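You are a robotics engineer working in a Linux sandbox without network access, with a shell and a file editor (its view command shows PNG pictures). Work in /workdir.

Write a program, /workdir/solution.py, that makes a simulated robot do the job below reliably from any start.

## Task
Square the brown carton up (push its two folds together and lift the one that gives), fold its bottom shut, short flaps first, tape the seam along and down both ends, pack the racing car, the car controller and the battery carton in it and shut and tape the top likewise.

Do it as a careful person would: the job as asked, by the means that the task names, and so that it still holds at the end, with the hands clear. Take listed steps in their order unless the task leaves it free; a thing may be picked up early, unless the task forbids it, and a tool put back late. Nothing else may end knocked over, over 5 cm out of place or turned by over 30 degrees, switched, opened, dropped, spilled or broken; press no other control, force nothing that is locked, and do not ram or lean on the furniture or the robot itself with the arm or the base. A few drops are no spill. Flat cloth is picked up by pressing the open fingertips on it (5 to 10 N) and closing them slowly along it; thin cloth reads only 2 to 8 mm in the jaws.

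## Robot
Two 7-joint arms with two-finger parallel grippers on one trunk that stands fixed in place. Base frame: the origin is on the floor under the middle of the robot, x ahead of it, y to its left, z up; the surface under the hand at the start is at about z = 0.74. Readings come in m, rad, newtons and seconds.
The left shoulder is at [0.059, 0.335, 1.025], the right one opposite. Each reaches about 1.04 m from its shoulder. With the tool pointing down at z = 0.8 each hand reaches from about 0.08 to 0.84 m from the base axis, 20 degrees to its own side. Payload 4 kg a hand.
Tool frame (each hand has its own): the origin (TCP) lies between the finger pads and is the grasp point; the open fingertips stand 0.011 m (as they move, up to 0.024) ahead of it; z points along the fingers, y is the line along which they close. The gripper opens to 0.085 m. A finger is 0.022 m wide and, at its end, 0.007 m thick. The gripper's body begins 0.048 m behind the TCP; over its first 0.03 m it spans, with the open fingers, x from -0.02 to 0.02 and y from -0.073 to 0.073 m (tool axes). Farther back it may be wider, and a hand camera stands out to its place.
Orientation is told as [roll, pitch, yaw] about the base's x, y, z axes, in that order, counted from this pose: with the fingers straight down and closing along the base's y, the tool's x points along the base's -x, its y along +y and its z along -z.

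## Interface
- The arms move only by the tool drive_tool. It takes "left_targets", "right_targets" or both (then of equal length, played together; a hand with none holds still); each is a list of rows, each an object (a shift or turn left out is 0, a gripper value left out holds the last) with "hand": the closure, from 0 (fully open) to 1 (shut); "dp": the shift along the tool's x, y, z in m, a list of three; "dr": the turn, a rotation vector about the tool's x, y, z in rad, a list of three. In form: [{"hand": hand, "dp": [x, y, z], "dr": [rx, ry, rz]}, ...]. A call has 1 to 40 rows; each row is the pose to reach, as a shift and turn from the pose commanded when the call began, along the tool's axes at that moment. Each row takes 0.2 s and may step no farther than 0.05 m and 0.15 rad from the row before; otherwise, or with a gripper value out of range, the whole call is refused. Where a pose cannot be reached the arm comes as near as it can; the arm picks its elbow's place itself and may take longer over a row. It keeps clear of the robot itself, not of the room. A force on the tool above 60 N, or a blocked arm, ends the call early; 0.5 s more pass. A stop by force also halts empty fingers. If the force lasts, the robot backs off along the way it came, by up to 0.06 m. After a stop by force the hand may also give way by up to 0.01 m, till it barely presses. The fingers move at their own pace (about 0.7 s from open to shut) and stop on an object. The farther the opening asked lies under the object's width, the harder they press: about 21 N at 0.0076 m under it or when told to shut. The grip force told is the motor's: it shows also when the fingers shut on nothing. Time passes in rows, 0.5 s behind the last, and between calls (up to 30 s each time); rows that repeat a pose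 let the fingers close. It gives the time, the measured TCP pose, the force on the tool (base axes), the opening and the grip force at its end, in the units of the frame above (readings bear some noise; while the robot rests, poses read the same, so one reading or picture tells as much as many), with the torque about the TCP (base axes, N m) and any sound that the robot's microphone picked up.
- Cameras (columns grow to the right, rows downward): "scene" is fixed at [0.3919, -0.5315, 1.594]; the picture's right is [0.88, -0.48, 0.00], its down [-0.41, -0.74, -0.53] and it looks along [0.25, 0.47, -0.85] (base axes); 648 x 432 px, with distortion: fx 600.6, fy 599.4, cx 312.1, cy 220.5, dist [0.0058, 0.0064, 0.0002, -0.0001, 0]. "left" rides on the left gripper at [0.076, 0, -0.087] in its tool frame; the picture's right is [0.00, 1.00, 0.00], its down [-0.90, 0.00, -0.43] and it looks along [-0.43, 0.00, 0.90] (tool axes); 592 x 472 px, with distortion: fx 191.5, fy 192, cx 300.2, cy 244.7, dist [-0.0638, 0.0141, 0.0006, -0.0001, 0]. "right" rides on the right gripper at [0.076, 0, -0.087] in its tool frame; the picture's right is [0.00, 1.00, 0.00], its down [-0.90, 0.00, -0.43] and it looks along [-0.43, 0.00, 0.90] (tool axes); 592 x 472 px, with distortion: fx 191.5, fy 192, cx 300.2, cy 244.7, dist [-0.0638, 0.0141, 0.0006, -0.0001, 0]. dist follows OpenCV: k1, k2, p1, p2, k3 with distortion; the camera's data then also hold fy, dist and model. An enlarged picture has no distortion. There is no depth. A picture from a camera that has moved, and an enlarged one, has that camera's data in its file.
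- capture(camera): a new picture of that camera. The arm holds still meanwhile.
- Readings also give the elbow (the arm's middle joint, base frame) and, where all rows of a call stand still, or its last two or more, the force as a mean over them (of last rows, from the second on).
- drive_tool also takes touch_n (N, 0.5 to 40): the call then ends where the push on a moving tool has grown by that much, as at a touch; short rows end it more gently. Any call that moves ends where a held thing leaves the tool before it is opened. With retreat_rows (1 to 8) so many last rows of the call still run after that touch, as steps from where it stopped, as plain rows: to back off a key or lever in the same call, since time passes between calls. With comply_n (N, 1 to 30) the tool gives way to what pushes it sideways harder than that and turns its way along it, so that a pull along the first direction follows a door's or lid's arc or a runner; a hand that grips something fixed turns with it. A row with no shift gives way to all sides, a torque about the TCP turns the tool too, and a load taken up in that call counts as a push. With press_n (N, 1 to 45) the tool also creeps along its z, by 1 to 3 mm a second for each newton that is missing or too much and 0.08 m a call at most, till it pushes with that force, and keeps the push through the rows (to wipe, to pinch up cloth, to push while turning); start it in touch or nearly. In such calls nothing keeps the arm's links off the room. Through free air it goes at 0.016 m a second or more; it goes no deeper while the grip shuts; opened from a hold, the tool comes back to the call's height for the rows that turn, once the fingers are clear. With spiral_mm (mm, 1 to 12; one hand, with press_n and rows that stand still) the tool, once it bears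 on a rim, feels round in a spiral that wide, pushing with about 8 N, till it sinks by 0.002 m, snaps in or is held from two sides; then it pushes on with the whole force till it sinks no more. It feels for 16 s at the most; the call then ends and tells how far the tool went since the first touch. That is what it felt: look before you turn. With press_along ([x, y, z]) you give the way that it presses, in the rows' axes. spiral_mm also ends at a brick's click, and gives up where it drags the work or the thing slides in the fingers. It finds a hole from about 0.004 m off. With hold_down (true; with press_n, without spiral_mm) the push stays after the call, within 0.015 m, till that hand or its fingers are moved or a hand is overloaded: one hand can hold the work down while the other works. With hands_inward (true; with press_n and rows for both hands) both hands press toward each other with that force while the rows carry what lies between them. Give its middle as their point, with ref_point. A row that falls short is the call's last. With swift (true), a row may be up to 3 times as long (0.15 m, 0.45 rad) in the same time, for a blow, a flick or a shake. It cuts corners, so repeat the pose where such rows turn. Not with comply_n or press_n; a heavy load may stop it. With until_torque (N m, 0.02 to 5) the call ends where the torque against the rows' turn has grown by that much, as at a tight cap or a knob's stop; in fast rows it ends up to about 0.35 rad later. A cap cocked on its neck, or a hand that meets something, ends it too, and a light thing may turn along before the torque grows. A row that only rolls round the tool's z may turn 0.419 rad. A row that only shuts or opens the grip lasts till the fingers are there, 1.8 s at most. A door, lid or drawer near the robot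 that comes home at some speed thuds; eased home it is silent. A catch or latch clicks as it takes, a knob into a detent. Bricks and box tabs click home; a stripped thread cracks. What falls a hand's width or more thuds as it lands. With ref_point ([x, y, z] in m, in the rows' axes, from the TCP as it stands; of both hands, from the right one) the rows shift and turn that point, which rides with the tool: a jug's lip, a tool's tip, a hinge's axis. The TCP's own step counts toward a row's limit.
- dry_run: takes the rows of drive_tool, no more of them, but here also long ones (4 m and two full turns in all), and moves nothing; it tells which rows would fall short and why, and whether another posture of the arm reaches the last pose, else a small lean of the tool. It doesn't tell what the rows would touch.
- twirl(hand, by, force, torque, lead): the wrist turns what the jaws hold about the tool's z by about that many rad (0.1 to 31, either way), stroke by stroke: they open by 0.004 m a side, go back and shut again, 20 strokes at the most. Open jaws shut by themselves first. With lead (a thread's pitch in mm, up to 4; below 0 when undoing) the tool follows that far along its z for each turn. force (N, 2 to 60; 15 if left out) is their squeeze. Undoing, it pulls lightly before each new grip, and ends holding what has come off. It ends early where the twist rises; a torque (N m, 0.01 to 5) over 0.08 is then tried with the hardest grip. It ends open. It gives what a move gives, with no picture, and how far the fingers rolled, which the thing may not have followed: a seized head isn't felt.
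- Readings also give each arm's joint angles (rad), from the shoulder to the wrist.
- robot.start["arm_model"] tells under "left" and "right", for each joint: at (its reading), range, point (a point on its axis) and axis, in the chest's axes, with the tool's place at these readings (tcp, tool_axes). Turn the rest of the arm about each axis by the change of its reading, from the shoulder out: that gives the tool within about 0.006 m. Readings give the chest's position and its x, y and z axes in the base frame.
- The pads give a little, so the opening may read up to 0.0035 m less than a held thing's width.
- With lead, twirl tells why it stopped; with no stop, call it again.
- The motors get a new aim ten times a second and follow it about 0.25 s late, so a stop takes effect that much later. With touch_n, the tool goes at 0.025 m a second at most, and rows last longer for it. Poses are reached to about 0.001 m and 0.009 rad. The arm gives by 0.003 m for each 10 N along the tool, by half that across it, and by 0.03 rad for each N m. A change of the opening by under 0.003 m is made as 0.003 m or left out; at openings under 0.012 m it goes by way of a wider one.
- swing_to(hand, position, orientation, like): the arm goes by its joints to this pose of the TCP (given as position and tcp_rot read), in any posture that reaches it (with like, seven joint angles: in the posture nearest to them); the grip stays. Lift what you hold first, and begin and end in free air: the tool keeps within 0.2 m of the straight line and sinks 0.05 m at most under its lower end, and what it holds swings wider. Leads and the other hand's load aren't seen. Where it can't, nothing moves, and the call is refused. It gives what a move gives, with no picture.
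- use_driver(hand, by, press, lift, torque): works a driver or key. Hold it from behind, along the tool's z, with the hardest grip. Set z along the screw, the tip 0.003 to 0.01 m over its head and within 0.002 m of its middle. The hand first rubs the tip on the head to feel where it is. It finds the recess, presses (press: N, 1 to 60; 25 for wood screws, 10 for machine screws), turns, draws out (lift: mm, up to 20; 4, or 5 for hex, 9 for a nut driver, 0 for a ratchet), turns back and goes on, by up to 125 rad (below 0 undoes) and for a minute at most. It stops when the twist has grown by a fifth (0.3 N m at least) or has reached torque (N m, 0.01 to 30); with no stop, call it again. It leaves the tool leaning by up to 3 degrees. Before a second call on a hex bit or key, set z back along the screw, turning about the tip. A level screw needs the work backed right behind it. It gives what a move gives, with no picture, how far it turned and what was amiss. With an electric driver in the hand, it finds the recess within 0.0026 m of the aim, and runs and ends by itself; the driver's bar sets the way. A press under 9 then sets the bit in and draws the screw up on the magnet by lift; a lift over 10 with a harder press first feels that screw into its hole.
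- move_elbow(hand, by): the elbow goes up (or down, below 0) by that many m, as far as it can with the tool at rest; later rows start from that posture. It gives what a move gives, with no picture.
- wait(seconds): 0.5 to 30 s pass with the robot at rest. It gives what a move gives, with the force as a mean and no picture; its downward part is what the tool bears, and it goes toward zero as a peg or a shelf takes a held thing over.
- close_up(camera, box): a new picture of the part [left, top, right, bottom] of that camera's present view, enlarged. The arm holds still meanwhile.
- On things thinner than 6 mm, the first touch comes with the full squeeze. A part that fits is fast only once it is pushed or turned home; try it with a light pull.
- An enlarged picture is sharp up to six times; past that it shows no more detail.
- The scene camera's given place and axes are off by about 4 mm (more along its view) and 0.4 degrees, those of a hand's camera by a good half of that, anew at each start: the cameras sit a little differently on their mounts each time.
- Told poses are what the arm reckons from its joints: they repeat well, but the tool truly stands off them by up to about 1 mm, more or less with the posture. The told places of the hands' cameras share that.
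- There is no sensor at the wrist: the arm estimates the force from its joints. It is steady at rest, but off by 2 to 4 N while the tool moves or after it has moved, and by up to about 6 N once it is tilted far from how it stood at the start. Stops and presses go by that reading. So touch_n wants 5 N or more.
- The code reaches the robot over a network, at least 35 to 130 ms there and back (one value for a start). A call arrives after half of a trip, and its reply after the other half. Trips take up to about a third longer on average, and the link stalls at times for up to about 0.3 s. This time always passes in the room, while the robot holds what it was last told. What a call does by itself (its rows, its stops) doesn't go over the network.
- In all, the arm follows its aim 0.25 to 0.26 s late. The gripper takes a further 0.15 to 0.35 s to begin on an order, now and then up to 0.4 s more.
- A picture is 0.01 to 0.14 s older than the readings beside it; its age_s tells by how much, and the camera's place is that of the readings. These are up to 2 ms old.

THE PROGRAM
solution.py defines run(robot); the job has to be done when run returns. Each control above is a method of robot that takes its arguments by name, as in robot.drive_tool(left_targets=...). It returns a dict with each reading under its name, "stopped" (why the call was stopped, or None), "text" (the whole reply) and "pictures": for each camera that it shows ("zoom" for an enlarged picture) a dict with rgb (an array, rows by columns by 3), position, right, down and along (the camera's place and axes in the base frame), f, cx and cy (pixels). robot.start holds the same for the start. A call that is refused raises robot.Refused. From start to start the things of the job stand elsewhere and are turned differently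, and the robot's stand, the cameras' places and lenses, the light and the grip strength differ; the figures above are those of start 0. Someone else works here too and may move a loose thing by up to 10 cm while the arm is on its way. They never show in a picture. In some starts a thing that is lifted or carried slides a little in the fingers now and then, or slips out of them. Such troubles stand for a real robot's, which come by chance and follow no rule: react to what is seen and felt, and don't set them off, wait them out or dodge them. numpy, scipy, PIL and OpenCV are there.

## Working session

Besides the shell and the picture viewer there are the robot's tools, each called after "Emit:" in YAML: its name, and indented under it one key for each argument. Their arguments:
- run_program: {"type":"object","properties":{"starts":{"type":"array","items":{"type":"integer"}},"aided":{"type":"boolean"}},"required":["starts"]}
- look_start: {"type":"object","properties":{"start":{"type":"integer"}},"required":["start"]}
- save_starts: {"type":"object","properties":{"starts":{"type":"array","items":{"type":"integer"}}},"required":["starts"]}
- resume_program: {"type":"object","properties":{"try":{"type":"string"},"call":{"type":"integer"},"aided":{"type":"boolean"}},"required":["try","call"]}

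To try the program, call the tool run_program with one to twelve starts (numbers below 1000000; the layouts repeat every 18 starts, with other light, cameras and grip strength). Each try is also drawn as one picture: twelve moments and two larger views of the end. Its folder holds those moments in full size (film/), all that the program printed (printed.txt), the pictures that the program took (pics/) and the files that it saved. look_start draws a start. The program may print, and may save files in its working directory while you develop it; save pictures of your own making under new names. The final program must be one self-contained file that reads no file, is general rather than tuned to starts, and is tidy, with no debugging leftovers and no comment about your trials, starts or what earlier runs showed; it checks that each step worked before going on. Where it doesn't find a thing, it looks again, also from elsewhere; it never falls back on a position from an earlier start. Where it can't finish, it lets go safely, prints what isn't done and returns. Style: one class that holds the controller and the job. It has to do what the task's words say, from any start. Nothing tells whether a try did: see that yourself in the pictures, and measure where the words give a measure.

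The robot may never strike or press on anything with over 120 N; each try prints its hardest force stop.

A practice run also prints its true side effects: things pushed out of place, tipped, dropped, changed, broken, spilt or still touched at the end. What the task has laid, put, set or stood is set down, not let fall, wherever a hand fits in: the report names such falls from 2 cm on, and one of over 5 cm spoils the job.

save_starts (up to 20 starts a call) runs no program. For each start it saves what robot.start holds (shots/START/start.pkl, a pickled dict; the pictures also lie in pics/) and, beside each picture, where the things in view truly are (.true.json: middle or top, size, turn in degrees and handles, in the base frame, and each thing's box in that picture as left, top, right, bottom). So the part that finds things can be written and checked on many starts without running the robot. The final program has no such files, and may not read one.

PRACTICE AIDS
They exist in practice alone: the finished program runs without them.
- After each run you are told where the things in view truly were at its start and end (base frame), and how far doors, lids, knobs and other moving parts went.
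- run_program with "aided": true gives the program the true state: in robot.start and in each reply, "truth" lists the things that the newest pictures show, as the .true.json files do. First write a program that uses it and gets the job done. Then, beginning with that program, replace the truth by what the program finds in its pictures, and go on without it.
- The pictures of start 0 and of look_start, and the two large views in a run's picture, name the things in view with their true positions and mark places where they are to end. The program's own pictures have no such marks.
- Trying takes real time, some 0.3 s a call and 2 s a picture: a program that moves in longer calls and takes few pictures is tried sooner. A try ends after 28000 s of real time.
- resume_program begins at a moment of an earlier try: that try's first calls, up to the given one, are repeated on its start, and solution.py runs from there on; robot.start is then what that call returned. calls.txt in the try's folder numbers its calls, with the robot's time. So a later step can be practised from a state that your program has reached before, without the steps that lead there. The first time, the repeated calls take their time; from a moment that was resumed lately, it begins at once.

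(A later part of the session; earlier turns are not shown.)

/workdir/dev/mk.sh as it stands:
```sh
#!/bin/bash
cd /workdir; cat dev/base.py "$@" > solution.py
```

View /workdir/tmp/m.png

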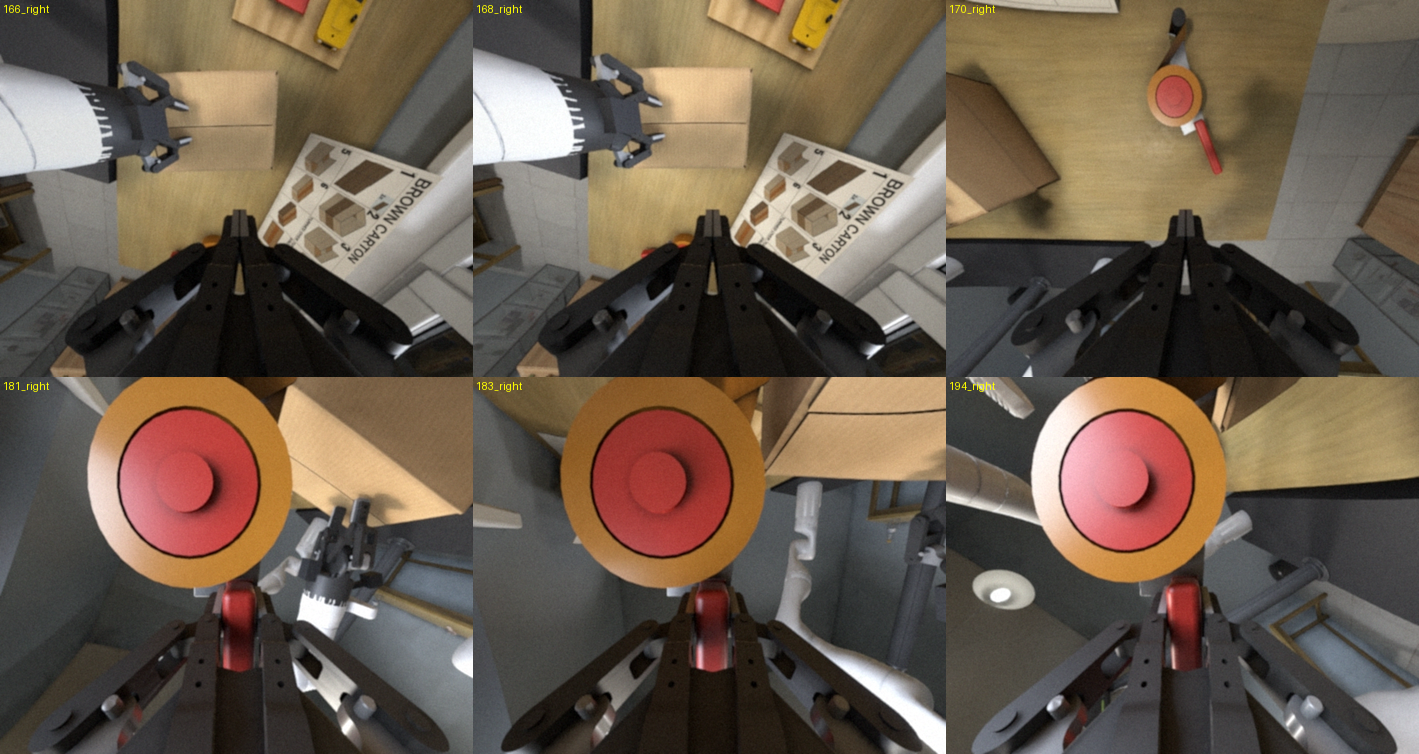

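```bash
cd /workdir; cp solution.py tmp/solution_086.py; cp -r src tmp/src_086; cat src/mk.sh src/dev.py; grep -n "note(" src/[a-g]_*.py | cut -c1-170; sed -n '/def tape_far_wall/,/def leave_flaps/p' src/e_tape.py; cat dev/tw.py | head -40
```

```text
#!/bin/bash
# mk.sh FIRST LAST 'SET dict'  -> dev build
cd /workdir; cat src/[a-g]_*.py src/dev.py > solution.py; echo "FIRST,LAST,SET=${1:-0},${2:-99},${3:-dict()}" >> solution.py


import pickle,traceback,time
np.set_printoptions(precision=1, suppress=True, linewidth=170)
def _err(p,t,per=180): return 'None' if p is None else '?' if t is None else str(np.array([(p[0]-t[0])*1e3,(p[1]-t[1])*1e3,wrap(p[2]-t[2],per)]))
def _fmt(p): return 'None' if p is None else '%.3f %.3f %.0f'%tuple(p[:3])
class Dev(Packer):
    log=[]; moves=[]; heard_log=[]; T={}; all={}; out=open('dev.txt','w'); misfit=score=scale=0; support=slit=taped=''
    def say(s,*a): print('t%.0f'%s.state['t'],*a,file=s.out,flush=True)
    def picture(s,cam):
        r=s.robot.capture(camera=cam); t=r.get('truth') or []; s.T={x['name']:x for x in (t['things'] if isinstance(t,dict) else t)}
        s.all=dict(s.all,**s.T); pic=r['pictures'][cam]
        s.log.append(dict(cam=cam,pic=dict(pic,rgb=cv2.imencode('.png',pic['rgb'])[1]),truth=s.T,t=s.state['t'],tag='',pose={h:s.pose(h) for h in HANDS},w={h:s.opening(h) for h in HANDS},mount=s.mounts.get(cam),tint=s.table_tints.get(cam),places=dict(s.places),slip=s.gun_slip))
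        return s.developed(cam,pic) if cam in HANDS else pic
    def note(s,tag):
        s.say('  ',tag,'L',s.force('left'),'R',s.force('right'),'w %.1f %.1f'%(s.opening('left')*1e3,s.opening('right')*1e3),' '.join(x[7:] for x in s.heard_log)); s.heard_log.clear()
    def drive(s,rows,jaws,options):
        stop=Packer.drive(s,rows,jaws,options); s.heard_log+=[l for l in s.state['text'].split('\n') if l.startswith('heard')]
        where=[(f.name,f.lineno) for f in traceback.extract_stack() if f.name in vars(Packer) and f.name not in ('drive','move','go','reach','travel','lift','grip','lower')][-1:]
        s.moves.append(dict(t=s.state['t'],rows=rows,q={h:s.joints(h) for h in HANDS},F={h:s.force(h) for h in HANDS},pose={h:s.pose(h) for h in HANDS},w={h:s.opening(h) for h in HANDS},stop=stop,text=s.state['text'],where=where))
        if stop: s.say('  STOP',where,stop[:150 if 'held' not in stop else 45])
        return stop
    def xy(s,n): t=s.T.get(n); return t and (t['centre'][0],t['centre'][1],t['yaw'])
    def tag(s,x): s.log[-1]['tag']=x; return '#%d'%(len(s.log)-1)
    def see_good(s,picture,name):
        p=Packer.see_good(s,picture,name); s.say('see',s.tag(name),name,_fmt(p),'err',_err(p,s.xy(name)),'mis %.1f'%(s.misfit*1e3),'' if p is None or p[3]==GOODS[name]['size'] else p[3]); return p
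    def see_gun(s,picture):
        p=Packer.see_gun(s,picture); s.say('see',s.tag('gun'),'gun',_fmt(p),'err',_err(p,s.xy('red tape gun')),'mis %.1f'%(s.misfit*1e3)); return p
    def lies_at(s,picture,name,place):
        r=Packer.lies_at(s,picture,name,place); s.say('hover',s.tag('hover '+name),name,r,'err',_err(place,s.xy(name if name in GOODS else 'red tape gun'))); return r
    def see_gun_in_hand(s,picture):
        r=Packer.see_gun_in_hand(s,picture); g=s.T.get('red tape gun'); p,R=s.pose('right'); tr=''
        if g and r is not None:
            c=R.T@(np.array(g['centre'])-p); o,G=gun_in_hand(r-(r if s.gun_seat is None else s.gun_seat)); u=unit(R.T@(np.array(g['centre'])-g['handles'][0]))
            tr='err %s true beta %.1f'%((o-c)*1e3,math.degrees(math.atan2(u[2],u[0]))-16)
        s.say('inhand',s.tag('inhand'),None if r is None else r*[1e3,1e3,1],'mis %.1f'%s.misfit,tr); return r
    def see_tape(s,picture,seam,end):
        r=Packer.see_tape(s,picture,seam,end); s.log[-1]['seam']=seam,end; s.say('tape',s.tag('tape'),end,r,np.round(s.taped*100)); return r
    def see_packed(s,picture,place):
        r=Packer.see_packed(s,picture,place); s.tag('packed'); return r
    def true_carton(s,shape):
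        t=s.T.get('brown carton back wall'); A=np.array; s.th=s.cz=0
        if t is None: return None
        if shape=='flat':
            ax=t['axis']; d=unit([ax[1],-ax[0],0]); c=A(t['pivot'])+0.205*d; return (c[0],c[1],bearing(d))
        a=unit(t['axis']); P=A(t['pivot']); v=A(t['centre'])-P
        d=Rotation.from_rotvec(a*0.00175/0.12).as_matrix()@unit(v-a*(v@a)); th=180-t['now']
        u=-cos(th)*d+sin(th)*np.cross(d,a); C=P+0.12*d-0.085*u; s.th=th; s.cz=C[2]
        return (C[0],C[1],bearing(d))
    def see_carton(s,picture,shape,guess,spread):
        s.slit=''; p,sure=Packer.see_carton(s,picture,shape,guess,spread); s.log[-1]['guess']=guess,spread
        s.say('see',s.tag(shape),shape,_fmt(p),sure,'err',_err(p,s.true_carton(shape),360 if shape=='flat' else 180),'sc %.2f'%s.score,s.support,'%.1f'%s.scale,np.round(s.slit,2).tolist() if shape=='flat' else 'wall %.0f z %.3f'%(s.th,s.cz),
              ' '.join('%s%s=%.0f'%(n.split()[2][0],n.split()[3][0],t['now']) for n,t in sorted(s.T.items()) if 'flap' in n and abs(t['now'])>1.5 and abs(t['now']-90)>1.5))
        return p,sure
    def attempt(s,step,tries,hands=HANDS):
        def wrapped():
            s.say('STEP',getattr(step,'func',step).__name__)
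            try: step()
            except (RuntimeError,s.robot.Refused) as e:
                s.say('TROUBLE',e,[(f.name,f.lineno) for f in traceback.extract_tb(e.__traceback__)][1:-1]); print('t%.0f'%s.state['t'],end=' '); s.picture('scene'); s.tag('trouble'); raise
        return Packer.attempt(s,wrapped,min(tries,s.tries),hands)
    tries=10
    def steps(s): return Packer.steps(s)[FIRST:LAST]
def run(robot):
    s=Dev(robot)
    try:
        for k,v in SET.items(): setattr(s,k,v)
        s.do_job(); print('t%.0f'%s.state['t'])
    finally:
        pickle.dump(s.log,open('log.pkl','wb')); pickle.dump(s.moves,open('moves.pkl','wb'))
src/b_arms.py:173:        self.note("squeeze")
src/c_look.py:59:        self.note("mount %s %s %d of %d" % (hand, result.x * 1e3, agreeing, len(pixels[0])))
src/c_look.py:211:        self.note("hover %s" % np.round(np.array(misses) * 1e3, 1))
src/c_look.py:255:        self.note("packed %s" % [round(masks[n].sum() * 0.002 ** 2 / np.prod(GOODS[n]["size"][:2]), 2) for n in GOODS])
src/c_sight.py:114:        self.note("took")
src/d_carton.py:108:        self.note("pinch")
src/d_carton.py:155:        self.note("presses")
src/d_carton.py:208:        self.note("r90")
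src/e_tape.py:43:        self.note("hanging")
src/e_tape.py:49:        self.note("laid")
src/e_tape.py:62:        self.note("raised")
src/e_tape.py:64:        self.note("hanging")
src/e_tape.py:66:        self.note("turned")
src/e_tape.py:68:        self.note("tilted")
src/e_tape.py:70:        self.note("laid")
src/e_tape.py:147:        self.note("pressed")
src/e_tape.py:149:        self.note("wall")
src/e_tape.py:152:        self.note("corner")
src/e_tape.py:158:        self.note("top")
src/e_tape.py:161:        self.note("top2")
src/e_tape.py:166:        self.note("edge")
src/e_tape.py:181:        self.note("round")
src/e_tape.py:183:        self.note("in")
src/e_tape.py:185:        self.note("down")
src/e_tape.py:190:            self.note("cut%d" % angle)
src/e_tape.py:197:        self.note("off")
src/f_goods.py:26:        self.note("set")
    def tape_far_wall(self, seam):
        """Tack the tape low on the far wall and roll it up and over the edge."""
        gun, wall = partial(self.gun_at, seam), END + ROLLER_RADIUS
        self.reach(right=gun(wall - 0.02, 0.03, 60, -0.15))
        self.check_gun()
        self.go(right=[gun(wall + 0.012, 0.02, 70), gun(wall + 0.012, -0.048, 80), gun(wall + 0.008, -0.048, 90)])
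        self.check_gun()
        self.go(right=gun(wall - 0.011, -0.048, 90), step=0.006)
        self.note("pressed")
        self.go(right=gun(wall - 0.013, -0.002, 90), step=0.005)
        self.note("wall")
        self.go(right=[gun(END + (ROLLER_RADIUS - press) * cos(angle), (ROLLER_RADIUS - press) * sin(angle), 90)
                       for angle, press in ((0, 0.011), (20, 0.007), (40, 0.003), (60, 0.002), (90, 0.003))])
        self.note("corner")

    def tape_top(self, seam):
        """Roll the tape along the seam. The left hand changes to behind the gun on the way."""
        gun, (top, s, l) = partial(self.gun_at, seam), seam
        self.go(right=gun(0.04, ROLLER_RADIUS - 0.003, 82), step=0.008)
        self.note("top")
        self.leave_flaps(l)
        self.go(right=[gun(0.04 - 0.125 * k, ROLLER_RADIUS - 0.003 - 0.004 * k, 82 - 40 * k) for k in np.linspace(0, 1, 16)])
        self.note("top2")
        behind = fingertip(top + 0.06 * s + 0.02 * l, axes(-Z, -s), -Z, 0.05)
        self.go(left=[shifted(behind, 0.05 * Z + 0.15 * l), shifted(behind, 0.03 * Z)], jaws={"left": 0.05})
        self.go(left=shifted(behind, -0.010 * Z), step=0.01)
        self.go(right=[gun(-0.085 - (END - 0.085) * k, ROLLER_RADIUS - 0.006, 42 - 8 * k) for k in np.linspace(0, 1, 7)])
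        self.note("edge")
        self.gun_sits_well()

    def leave_flaps(self, l):
from per import *
# tw.py RUN... : rectified end walls from the tape check pictures (last pair of each run, or all with -a)
ims=[]
import glob
for r in [d.split('/')[-1] for a in sys.argv[1:] if a[0]!='-' for d in sorted(glob.glob('/workdir/runs/'+a+'*'))]:
    L=log(r); s=P(); E=[(i,e) for i,e in enumerate(L) if e['tag']=='tape']
    for i,e in (E if '-a' in sys.argv else E[-2:]):
        s.mounts[e['cam']]=e['mount']; s.table_tints[e['cam']]=e['tint']; pic=s.dev(e); (top,S,l),end=e['seam']
        run=np.arange(-0.05,0.11,0.0007)[:,None,None]; ac=np.arange(-0.045,0.045,0.0007)[:,None]
        px=s.project(pic,top+end*(END+run.clip(None,0))*S-run.clip(0)*Z+ac*l).astype(np.float32)
        im=cv2.remap(pic['rgb'],px,None,cv2.INTER_CUBIC); im=np.clip(im*1.5,0,255).astype(np.uint8)
        for k in range(0,101,20): y=int((k+50)/0.7); cv2.line(im,(0,y),(6,y),(0,255,0),1)
        cv2.putText(im,'%s %s'%(r[-2:],'far' if end>0 else 'near'),(2,12),0,0.4,(0,255,255),1); ims.append(im)
mont(ims,12)
```

```bash
cd /workdir; bash src/mk.sh; tail -2 solution.py; for f in runs/08[12]*/dev.txt; do grep -h -E "^t[0-9]+ +(pressed|wall|corner) " $f | awk -v f=${f:5:11} '{printf "%s%s", (NR==1? f" ":""), $0"\n"}' | sed -E 's/ w [0-9. ]+//' | tr '\n' '|' | sed -E 's/t[0-9]+ +//g; s/L \[[^]]*\] R//g; s/ +/ /g'; echo; done
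```

```text
        pickle.dump(s.log,open('log.pkl','wb')); pickle.dump(s.moves,open('moves.pkl','wb'))
FIRST,LAST,SET=0,99,dict()
081_starpressed [ 6.3 3.4 -1.9]rip|wall [ 3.6 3.8 -4.5]rip|corner [ 3.7 4.2 -1.7]|pressed [ 5.4 4.9 -1.9]rip|wall [ 4.3 5.9 -3.9]rip|corner [ 3.2 3.5 -1.5]rip|
081_starpressed [ 6.8 3.9 -3.9]rip|wall [ 5.2 2.2 -4.2]rip|corner [ 2.1 0.9 -3.7]rip|pressed [ 6.5 4. -3.1]rip|wall [ 6.7 3.3 -5. ]rip|corner [ 3.6 2.7 -1.6]|
081_starpressed [ 5. 0.5 -3.4]rip|wall [ 2.6 0. -4.3]rip|corner [ 3.3 0.1 -0.8]rip|pressed [ 5.8 0.4 -3. ]rip|wall [ 5.1 1.1 -3.9]rip|corner [ 2.7 -0.4 -0.2]rip|
081_starpressed [ 7.1 4.5 -7. ]rip|wall [ 7.9 4.6 -6.8]rip|corner [ 4.5 3.2 -4.2]|pressed [ 6.9 4.8 -5. ]rip|wall [ 7.7 3.5 -7.9]rip|corner [ 5.1 3.3 -4.6]rip|
081_starpressed [ 3.6 2.1 -3.6]rip|wall [ 3.8 2.3 -5. ]rip|corner [ 2.1 3.2 -4. ]rip|pressed [ 5.3 4. -5.1]rip|wall [ 1.6 2.8 -5.2]rip|corner [ 1.2 1.8 -1.9]rip|
081_starpressed [ 6.6 1.9 -2.8]rip|wall [ 5.2 2.1 -4.7]rip|corner [ 4.6 1.9 -1.7]rip|pressed [ 6.7 2.7 -2.5]rip|wall [ 5.5 0.4 -4.1]rip|corner [2.9 1. 0.6]|
081_starpressed [ 2.4 -0.4 -6. ]rip|wall [ 3.1 0.7 -7. ]rip|corner [ 0.3 3.2 -3.5]|pressed [ 4.3 -0.7 -4.8]rip, snap, rip|wall [ 1.9 0.1 -6.5]snap, rip, rip|corner [ 0.6 0.2 -2.3]rip|
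081_starpressed [ 2.5 0.7 -7.1]rip|wall [ 1.2 2.3 -7.2]rip|corner [ 0.6 2.2 -4.3]rip|pressed [ 3.2 2.2 -5.5]rip|wall [ 2.8 1.9 -6. ]rip|corner [ 2. 0.7 -4.2]rip|
081_starpressed [ 6.7 3.4 -5. ]rip|wall [ 5.7 2.7 -6.2]rip|corner [ 3.7 1.8 -2.4]rip|pressed [ 8.7 3.6 -4.3]rip|wall [ 8.7 2.1 -5.7]rip|corner [ 6.1 2.7 -2.9]rip|
081_starpressed [ 6. 4.1 -2.5]rip|wall [ 2.9 2.1 -5.9]rip|corner [ 2.1 1.3 -3.1]|pressed [ 6. 2.9 -2.5]rip|wall [ 5.1 2.7 -6.7]rip|corner [ 2. 2.3 -0.6]rip|
081_starpressed [ 3.8 5.2 -2.4]rip|wall [ 3.7 4.5 -5.4]rip|corner [ 2.3 3.4 -1.5]rip|pressed [ 4.6 5.4 -2.4]rip, snap, rip|wall [ 3.3 6.2 -3.3]snap, rip, rip|corner [ 2.1 3.6 -0.8]rip|
081_starpressed [ 6.7 3.8 -4.4]rip|wall [ 5.5 2.4 -4.6]rip|corner [ 4.6 2.4 -2.1]rip|pressed [ 6.5 1.6 -5.6]rip|wall [ 6.9 2. -5.5]rip|corner [ 4.8 3.2 -3.1]rip|
082_starpressed [ 7.9 1.7 -5.3]|wall [ 7.3 2.3 -6.1]rip, rip|corner [ 4.7 1.8 -1.3]rip|pressed [ 7.4 3.9 -4.9]rip|wall [ 6.1 2. -3.9]rip|corner [ 4.8 1.5 -1.1]rip|
082_starpressed [ 3.8 1. -3.4]rip|wall [ 4.7 0.3 -4.3]rip|corner [ 1.4 -0.1 -1.4]rip|pressed [ 4.4 0. -5.5]rip|wall [ 5.9 0.5 -5.2]snap, rip, rip|corner [ 2.8 -0.4 -1. ]rip|
082_starpressed [ 8.6 4.3 -4.1]|wall [ 7.5 3.1 -4.4]rip, rip|corner [7.8 1.6 0.2]rip|pressed [ 8.2 4.8 -4.8]rip|wall [ 6.1 4. -6.1]rip|corner [ 7.7 4.1 -2.2]rip|
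082_starpressed [ 7.1 3.7 -3.1]rip|wall [ 6.7 2.7 -4.9]rip|corner [ 1.6 0.6 -2. ]|pressed [ 7.5 2. -3. ]rip|wall [ 6.4 2.7 -3.5]rip|corner [ 1.2 0.7 -1.6]|
082_starpressed [5.6 1.9 3.1]rip|wall [4.8 2.3 1.1]rip|corner [1. 4.1 4.8]rip|pressed [6.1 3.1 3.1]rip|wall [4.8 2.2 1.6]rip|corner [0.9 1.5 4.7]rip|
082_starpressed [ 4.6 1.5 -5.1]rip|wall [ 4.7 2.3 -5.7]rip|corner [ 1.3 2.2 -5.2]|pressed [ 6.3 4.3 -4. ]rip|wall [ 5.3 2.5 -5.8]rip|corner [ 4.5 2.8 -2.5]rip|
082_starpressed [5.5 9.4 1.9]rip|wall [ 5.1 9.2 -1.6]rip|corner [2.7 7.7 2.1]rip|pressed [6.5 8.3 0.8]rip|wall [3.5 9. 1.5]rip|corner [3.1 8.6 2. ]rip|
082_starpressed [ 6.9 0. -3.2]rip|wall [ 7.7 -0.2 -4.6]rip|corner [ 5.1 -0.6 -2.4]rip|pressed [ 8.9 0.6 -3.3]rip|wall [ 8.4 0.2 -3.7]rip|corner [ 6.5 -0.1 0. ]rip|
082_starpressed [ 7. 4.2 -4.3]rip|wall [ 7. 5.2 -4.5]rip|corner [ 4.7 5.2 -2.3]|pressed [ 9.3 6.5 -4.3]rip|wall [10. 5.5 -4.4]rip|corner [ 6.5 5.5 -1.4]rip|
082_starpressed [ 4.2 0.1 -4.1]rip|wall [ 4.2 2. -6.1]rip|corner [ 1.8 0.5 -1.9]|pressed [ 4.8 2.1 -4.5]rip|wall [ 5.1 2.1 -6. ]rip|corner [ 2.2 0.7 -2. ]rip|
082_starpressed [ 6.3 3. -5.3]rip|wall [ 6.7 2.3 -5.2]rip|corner [ 4.2 2.1 -2. ]rip|pressed [ 6.7 2.7 -4.4]rip|wall [ 7.8 2.5 -4.6]rip|corner [ 3.6 1.9 -2. ]rip|
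082_starpressed [ 3.5 -0.1 -2.5]rip|wall [ 2.3 -0.7 -1.7]rip|corner [ 0.3 0.1 -0.6]|pressed [ 4.5 1.2 -0.8]rip|wall [ 4.5 -0.1 -2.8]rip|corner [0.8 0.7 1.2]rip|
```

Emit:
run_program:
  starts: [104,97,101,105]
  aided: true

```text
start 104: the program ran to its end; ended at 1226 s after 633 calls; force stops 0; side effects: none; picture: runs/087_start104/film.png
truly, at the start (base frame, m): racing car middle [0.476, -0.004, 0.758], turned 29.0 degrees; brown carton inside top [0.485, -0.299, 0.828], turned -137.0 degrees; car controller middle [0.72, 0.024, 0.756], turned -158.0 degrees; battery carton middle [0.691, -0.064, 0.766], turned 147.0 degrees; spoiler middle [0.565, 0.155, 0.771], turned -90.0 degrees; brown carton front bottom flap middle [0.451, -0.263, 0.742], turned to 0.0 degrees (shut 90.0, open 0.0); brown carton back bottom flap middle [0.328, -0.38, 0.752], turned to 0.0 degrees (shut 90.0, open 0.0); brown carton left bottom flap middle [0.479, -0.242, 0.749], turned to 0.0 degrees (shut 90.0, open 0.0); brown carton back wall middle [0.392, -0.448, 0.752], turned to 178.0 degrees (shut 90.0, open 0.0); brown carton left wall middle [0.541, -0.307, 0.749], turned to 2.0 degrees (shut 90.0, open 0.0); lamp bar middle [0.52, 0.228, 0.76], turned -90.0 degrees; brown carton right bottom flap middle [0.305, -0.407, 0.745], turned to -0.0 degrees (shut 90.0, open 0.0); brown carton right wall middle [0.367, -0.473, 0.745], turned to 2.0 degrees (shut 90.0, open 0.0); brown carton left top flap middle [0.603, -0.373, 0.749], turned to 0.0 degrees (shut 90.0, open 0.0); brown carton front top flap middle [0.58, -0.4, 0.742], turned to 0.0 degrees (shut 90.0, open 0.0); brown carton back top flap middle [0.457, -0.516, 0.752], turned to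 0.0 degrees (shut 90.0, open 0.0)
truly, at the end (base frame, m): brown carton middle [0.478, -0.061, 0.792], turned 20.0 degrees; aerial tube middle [0.6, 0.285, 0.818], turned -90.0 degrees; lamp bar middle [0.52, 0.228, 0.76], turned -90.0 degrees; bumper middle [0.52, 0.292, 0.762], turned -90.0 degrees; spoiler middle [0.565, 0.155, 0.771], turned -90.0 degrees; bumper middle [0.52, 0.342, 0.762], turned -90.0 degrees; truck body middle [0.693, 0.235, 0.784], turned -90.0 degrees; red tape gun middle [0.575, -0.627, 0.769], turned 25.0 degrees; brown carton back top flap middle [0.521, -0.184, 0.843], turned to 90.2 degrees (shut 90.0, open 0.0); brown carton back wall middle [0.535, -0.225, 0.792], turned to 89.3 degrees (shut 90.0, open 0.0); brown carton left top flap middle [0.433, -0.17, 0.839], turned to 90.0 degrees (shut 90.0, open 0.0); brown carton front top flap middle [0.493, -0.101, 0.843], turned to 90.3 degrees (shut 90.0, open 0.0); brown carton left wall middle [0.392, -0.184, 0.792], turned to 90.7 degrees (shut 90.0, open 0.0); post stopper middle [0.71, 0.397, 0.761], turned -90.0 degrees; truck chassis middle [0.583, 0.54, 0.806], turned -90.0 degrees; brown carton right top flap middle [0.58, -0.115, 0.839], turned to 90.0 degrees (shut 90.0, open 0.0)
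truly, parts that move: brown carton front bottom flap turns from 90 (shut) to 0 (open) degrees: 0 at the start, -1.4 to 90.3 on the way, 90 at the end; brown carton back bottom flap turns from 90 (shut) to 0 (open) degrees: 0 at the start, -1.5 to 90.3 on the way, 90 at the end; brown carton left bottom flap turns from 90 (shut) to 0 (open) degrees: 0 at the start, 0 to 91 on the way, 89.7 at the end; brown carton back wall turns from 90 (shut) to 0 (open) degrees: 178 at the start, 46.2 to 178 on the way, 89.3 at the end; brown carton left wall turns from 90 (shut) to 0 (open) degrees: 2 at the start, 2 to 133.8 on the way, 90.7 at the end; brown carton right bottom flap turns from 90 (shut) to 0 (open) degrees: -0 at the start, -0 to 91 on the way, 89.7 at the end; brown carton right wall turns from 90 (shut) to 0 (open) degrees: 2 at the start, 2 to 133.8 on the way, 90.7 at the end; brown carton left top flap turns from 90 (shut) to 0 (open) degrees: 0 at the start, 0 to 90.8 on the way, 90 at the end
t98 Trouble: a move ended early: the car controller slipped out of the fingers
t396 Trouble: the tape does not cover the seam and both ends
t437 Trouble: a move ended early: the tape gun slipped out of the fingers
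t591 Trouble: the tape does not cover the seam and both ends
t632 Trouble: the tape gun has slid too far in the fingers
t689 Trouble: a move ended early: right hand out of reach, approached as far as the arm can: row 8 (row 8: joint 4, 6 at its end (1 is at the shoulder); short by 0.005 m and 0.035 rad)
While letting go: a move ended early: the tape gun slipped out of the fingers
t1139 Trouble: a move ended early: the tape gun slipped out of the fingers
The carton is packed and taped.
t1226

start 97: the program ran to its end; ended at 759 s after 359 calls; force stops 0; side effects: none; picture: runs/087_start97/film.png
truly, at the start (base frame, m): racing car middle [0.557, 0.139, 0.758], turned 8.0 degrees; brown carton inside top [0.525, -0.042, 0.828], turned -139.0 degrees; car controller middle [0.733, 0.003, 0.756], turned 105.0 degrees; battery carton middle [0.844, 0.135, 0.766], turned 151.0 degrees; brown carton back wall middle [0.426, -0.187, 0.752], turned to 178.0 degrees (shut 90.0, open 0.0); brown carton right wall middle [0.399, -0.21, 0.745], turned to 2.0 degrees (shut 90.0, open 0.0); brown carton back bottom flap middle [0.364, -0.116, 0.752], turned to 0.0 degrees (shut 90.0, open 0.0); brown carton back top flap middle [0.487, -0.258, 0.752], turned to 0.0 degrees (shut 90.0, open 0.0); brown carton right bottom flap middle [0.34, -0.142, 0.745], turned to -0.0 degrees (shut 90.0, open 0.0); brown carton right top flap middle [0.458, -0.278, 0.745], turned to -0.0 degrees (shut 90.0, open 0.0); brown carton front bottom flap middle [0.493, -0.005, 0.742], turned to 0.0 degrees (shut 90.0, open 0.0); brown carton left wall middle [0.581, -0.052, 0.749], turned to 2.0 degrees (shut 90.0, open 0.0); brown carton left bottom flap middle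 [0.522, 0.015, 0.749], turned to 0.0 degrees (shut 90.0, open 0.0); brown carton front top flap middle [0.616, -0.146, 0.742], turned to 0.0 degrees (shut 90.0, open 0.0); brown carton left top flap middle [0.64, -0.12, 0.749], turned to 0.0 degrees (shut 90.0, open 0.0); spoiler middle [0.665, 0.255, 0.771], turned -90.0 degrees
truly, at the end (base frame, m): brown carton middle [0.473, -0.061, 0.792], turned 20.0 degrees; spoiler middle [0.665, 0.255, 0.771], turned -90.0 degrees; lamp bar middle [0.62, 0.328, 0.76], turned -90.0 degrees; bumper middle [0.62, 0.392, 0.762], turned -90.0 degrees; red tape gun middle [0.618, -0.578, 0.769], turned 9.0 degrees; aerial tube middle [0.7, 0.385, 0.818], turned -90.0 degrees; brown carton back top flap middle [0.516, -0.184, 0.843], turned to 90.3 degrees (shut 90.0, open 0.0); brown carton back wall middle [0.531, -0.225, 0.792], turned to 90.0 degrees (shut 90.0, open 0.0); bumper middle [0.62, 0.442, 0.762], turned -90.0 degrees; brown carton left top flap middle [0.428, -0.169, 0.839], turned to 90.0 degrees (shut 90.0, open 0.0); brown carton front top flap middle [0.487, -0.102, 0.843], turned to 90.3 degrees (shut 90.0, open 0.0); brown carton left wall middle [0.387, -0.184, 0.792], turned to 90.0 degrees (shut 90.0, open 0.0); brown carton right top flap middle [0.576, -0.117, 0.839], turned to 90.0 degrees (shut 90.0, open 0.0); truck body middle [0.793, 0.335, 0.784], turned -90.0 degrees
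truly, parts that move: brown carton back wall turns from 90 (shut) to 0 (open) degrees: 178 at the start, 46.5 to 178 on the way, 90 at the end; brown carton right wall turns from 90 (shut) to 0 (open) degrees: 2 at the start, 2 to 133.5 on the way, 90 at the end; brown carton back bottom flap turns from 90 (shut) to 0 (open) degrees: 0 at the start, -1.4 to 90.3 on the way, 90 at the end; brown carton back top flap turns from 90 (shut) to 0 (open) degrees: 0 at the start, -1.1 to 90.3 on the way, 90.3 at the end; brown carton right bottom flap turns from 90 (shut) to 0 (open) degrees: -0 at the start, -0 to 91.3 on the way, 89.7 at the end; brown carton right top flap turns from 90 (shut) to 0 (open) degrees: -0 at the start, -0 to 91 on the way, 90 at the end; brown carton front bottom flap turns from 90 (shut) to 0 (open) degrees: 0 at the start, -1.5 to 90.3 on the way, 90 at the end; brown carton left wall turns from 90 (shut) to 0 (open) degrees: 2 at the start, 2 to 133.5 on the way, 90 at the end
t295 Trouble: a move ended early: the tape gun slipped out of the fingers
The carton is packed and taped.
t759

start 101: the program ran to its end; ended at 821 s after 386 calls; force stops 0; side effects: none; picture: runs/087_start101/film.png
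truly, at the start (base frame, m): racing car middle [0.54, 0.094, 0.758], turned -82.0 degrees; brown carton inside top [0.6, -0.11, 0.828], turned -123.0 degrees; car controller middle [0.428, -0.005, 0.756], turned -64.0 degrees; battery carton middle [0.672, 0.124, 0.766], turned -89.0 degrees; brown carton back bottom flap middle [0.466, -0.226, 0.752], turned to 0.0 degrees (shut 90.0, open 0.0); brown carton back wall middle [0.545, -0.277, 0.752], turned to 178.0 degrees (shut 90.0, open 0.0); brown carton back top flap middle [0.624, -0.328, 0.752], turned to 0.0 degrees (shut 90.0, open 0.0); brown carton front bottom flap middle [0.559, -0.083, 0.742], turned to 0.0 degrees (shut 90.0, open 0.0); brown carton left bottom flap middle [0.581, -0.056, 0.749], turned to 0.0 degrees (shut 90.0, open 0.0); brown carton left wall middle [0.656, -0.104, 0.749], turned to 2.0 degrees (shut 90.0, open 0.0); brown carton front top flap middle [0.716, -0.185, 0.742], turned to 0.0 degrees (shut 90.0, open 0.0); brown carton left top flap middle [0.732, -0.153, 0.749], turned to 0.0 degrees (shut 90.0, open 0.0); spoiler middle [0.615, 0.255, 0.771], turned -90.0 degrees; lamp bar middle [0.57, 0.328, 0.76], turned -90.0 degrees; red tape gun middle [0.654, -0.524, 0.769], turned -1.0 degrees; bumper middle [0.57, 0.392, 0.762], turned -90.0 degrees
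truly, at the end (base frame, m): brown carton middle [0.474, -0.06, 0.792], turned 18.0 degrees; spoiler middle [0.615, 0.255, 0.771], turned -90.0 degrees; lamp bar middle [0.57, 0.328, 0.76], turned -90.0 degrees; aerial tube middle [0.65, 0.385, 0.818], turned -90.0 degrees; bumper middle [0.57, 0.392, 0.762], turned -90.0 degrees; brown carton back top flap middle [0.516, -0.184, 0.843], turned to 90.2 degrees (shut 90.0, open 0.0); red tape gun middle [0.659, -0.523, 0.769], turned 0.0 degrees; brown carton back wall middle [0.53, -0.225, 0.792], turned to 90.4 degrees (shut 90.0, open 0.0); brown carton left top flap middle [0.427, -0.167, 0.839], turned to 90.0 degrees (shut 90.0, open 0.0); brown carton front top flap middle [0.487, -0.101, 0.843], turned to 90.3 degrees (shut 90.0, open 0.0); truck body middle [0.743, 0.335, 0.784], turned -90.0 degrees; brown carton left wall middle [0.386, -0.181, 0.792], turned to 89.6 degrees (shut 90.0, open 0.0); brown carton right top flap middle [0.576, -0.118, 0.839], turned to 90.0 degrees (shut 90.0, open 0.0)
truly, parts that move: brown carton back bottom flap turns from 90 (shut) to 0 (open) degrees: 0 at the start, -1.5 to 90.3 on the way, 90 at the end; brown carton back wall turns from 90 (shut) to 0 (open) degrees: 178 at the start, 46.1 to 178 on the way, 90.4 at the end; brown carton back top flap turns from 90 (shut) to 0 (open) degrees: 0 at the start, -1 to 90.3 on the way, 90.2 at the end; brown carton front bottom flap turns from 90 (shut) to 0 (open) degrees: 0 at the start, -1.5 to 90.3 on the way, 90 at the end; brown carton left bottom flap turns from 90 (shut) to 0 (open) degrees: 0 at the start, 0 to 90.9 on the way, 89.7 at the end; brown carton left wall turns from 90 (shut) to 0 (open) degrees: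 2 at the start, 2 to 133.9 on the way, 89.6 at the end; brown carton front top flap turns from 90 (shut) to 0 (open) degrees: 0 at the start, -1.1 to 90.3 on the way, 90.3 at the end; brown carton left top flap turns from 90 (shut) to 0 (open) degrees: 0 at the start, 0 to 91 on the way, 90 at the end
t41 Trouble: a move ended early: the car controller slipped out of the fingers
t655 Trouble: a move ended early: the tape gun slipped out of the fingers
The carton is packed and taped.
t821

start 105: the program ran to its end; ended at 1035 s after 553 calls; force stops 0; side effects: none; picture: runs/087_start105/film.png
truly, at the start (base frame, m): racing car middle [0.47, 0.202, 0.758], turned -168.0 degrees; brown carton inside top [0.556, -0.111, 0.828], turned 172.0 degrees; car controller middle [0.624, 0.054, 0.756], turned 161.0 degrees; battery carton middle [0.69, 0.177, 0.766], turned -81.0 degrees; brown carton left wall middle [0.584, -0.16, 0.749], turned to 2.0 degrees (shut 90.0, open 0.0); brown carton left top flap middle [0.571, -0.249, 0.749], turned to 0.0 degrees (shut 90.0, open 0.0); brown carton front top flap middle [0.536, -0.248, 0.742], turned to 0.0 degrees (shut 90.0, open 0.0); brown carton back wall middle [0.381, -0.13, 0.752], turned to 178.0 degrees (shut 90.0, open 0.0); brown carton back top flap middle [0.368, -0.223, 0.752], turned to 0.0 degrees (shut 90.0, open 0.0); brown carton left bottom flap middle [0.597, -0.071, 0.749], turned to 0.0 degrees (shut 90.0, open 0.0); brown carton front bottom flap middle [0.563, -0.062, 0.742], turned to 0.0 degrees (shut 90.0, open 0.0); brown carton back bottom flap middle [0.395, -0.037, 0.752], turned to 0.0 degrees (shut 90.0, open 0.0); spoiler middle [0.665, 0.305, 0.771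], turned -90.0 degrees; lamp bar middle [0.62, 0.378, 0.76], turned -90.0 degrees; carton leaflet middle [0.913, -0.158, 0.873], turned -83.0 degrees; bumper middle [0.62, 0.442, 0.762], turned -90.0 degrees
truly, at the end (base frame, m): brown carton middle [0.472, -0.062, 0.792], turned 17.0 degrees; spoiler middle [0.665, 0.305, 0.771], turned -90.0 degrees; lamp bar middle [0.62, 0.378, 0.76], turned -90.0 degrees; brown carton back top flap middle [0.509, -0.187, 0.843], turned to 90.2 degrees (shut 90.0, open 0.0); brown carton back wall middle [0.521, -0.229, 0.792], turned to 90.0 degrees (shut 90.0, open 0.0); bumper middle [0.62, 0.442, 0.762], turned -90.0 degrees; brown carton left top flap middle [0.421, -0.168, 0.839], turned to 90.0 degrees (shut 90.0, open 0.0); aerial tube middle [0.7, 0.435, 0.818], turned -90.0 degrees; brown carton front top flap middle [0.484, -0.104, 0.843], turned to 90.3 degrees (shut 90.0, open 0.0); bumper middle [0.62, 0.492, 0.762], turned -90.0 degrees; brown carton left wall middle [0.38, -0.18, 0.792], turned to 90.0 degrees (shut 90.0, open 0.0); brown carton right top flap middle [0.572, -0.123, 0.839], turned to 90.0 degrees (shut 90.0, open 0.0)
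truly, parts that move: brown carton left wall turns from 90 (shut) to 0 (open) degrees: 2 at the start, 2 to 133.1 on the way, 90 at the end; brown carton left top flap turns from 90 (shut) to 0 (open) degrees: 0 at the start, 0 to 90 on the way, 90 at the end; brown carton front top flap turns from 90 (shut) to 0 (open) degrees: 0 at the start, -1.2 to 90.3 on the way, 90.3 at the end; brown carton back wall turns from 90 (shut) to 0 (open) degrees: 178 at the start, 46.9 to 178 on the way, 90 at the end; brown carton back top flap turns from 90 (shut) to 0 (open) degrees: 0 at the start, -0.8 to 90.3 on the way, 90.2 at the end; brown carton left bottom flap turns from 90 (shut) to 0 (open) degrees: 0 at the start, 0 to 91.2 on the way, 89.7 at the end; brown carton front bottom flap turns from 90 (shut) to 0 (open) degrees: 0 at the start, -1.5 to 90.3 on the way, 90 at the end; brown carton back bottom flap turns from 90 (shut) to 0 (open) degrees: 0 at the start, -1.4 to 90.3 on the way, 90 at the end
t278 Trouble: a move ended early: the tape gun slipped out of the fingers
t467 Trouble: the tape does not cover the seam and both ends
t684 Trouble: a move ended early: the car controller slipped out of the fingers
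t712 Trouble: a move ended early: stopped in row 3 (left hand): the force on the tool changed by as much as was asked; the commanded pose now lies on the row's line, as far along as the tool got
t743 Trouble: a move ended early: stopped in row 4 (left hand): the force on the tool changed by as much as was asked; the commanded pose now lies on the row's line, as far along as the tool got
t766 Trouble: a move ended early: stopped in row 3 (left hand): the force on the tool changed by as much as was asked; the commanded pose now lies on the row's line, as far along as the tool got
The carton is packed and taped.
t1035
```

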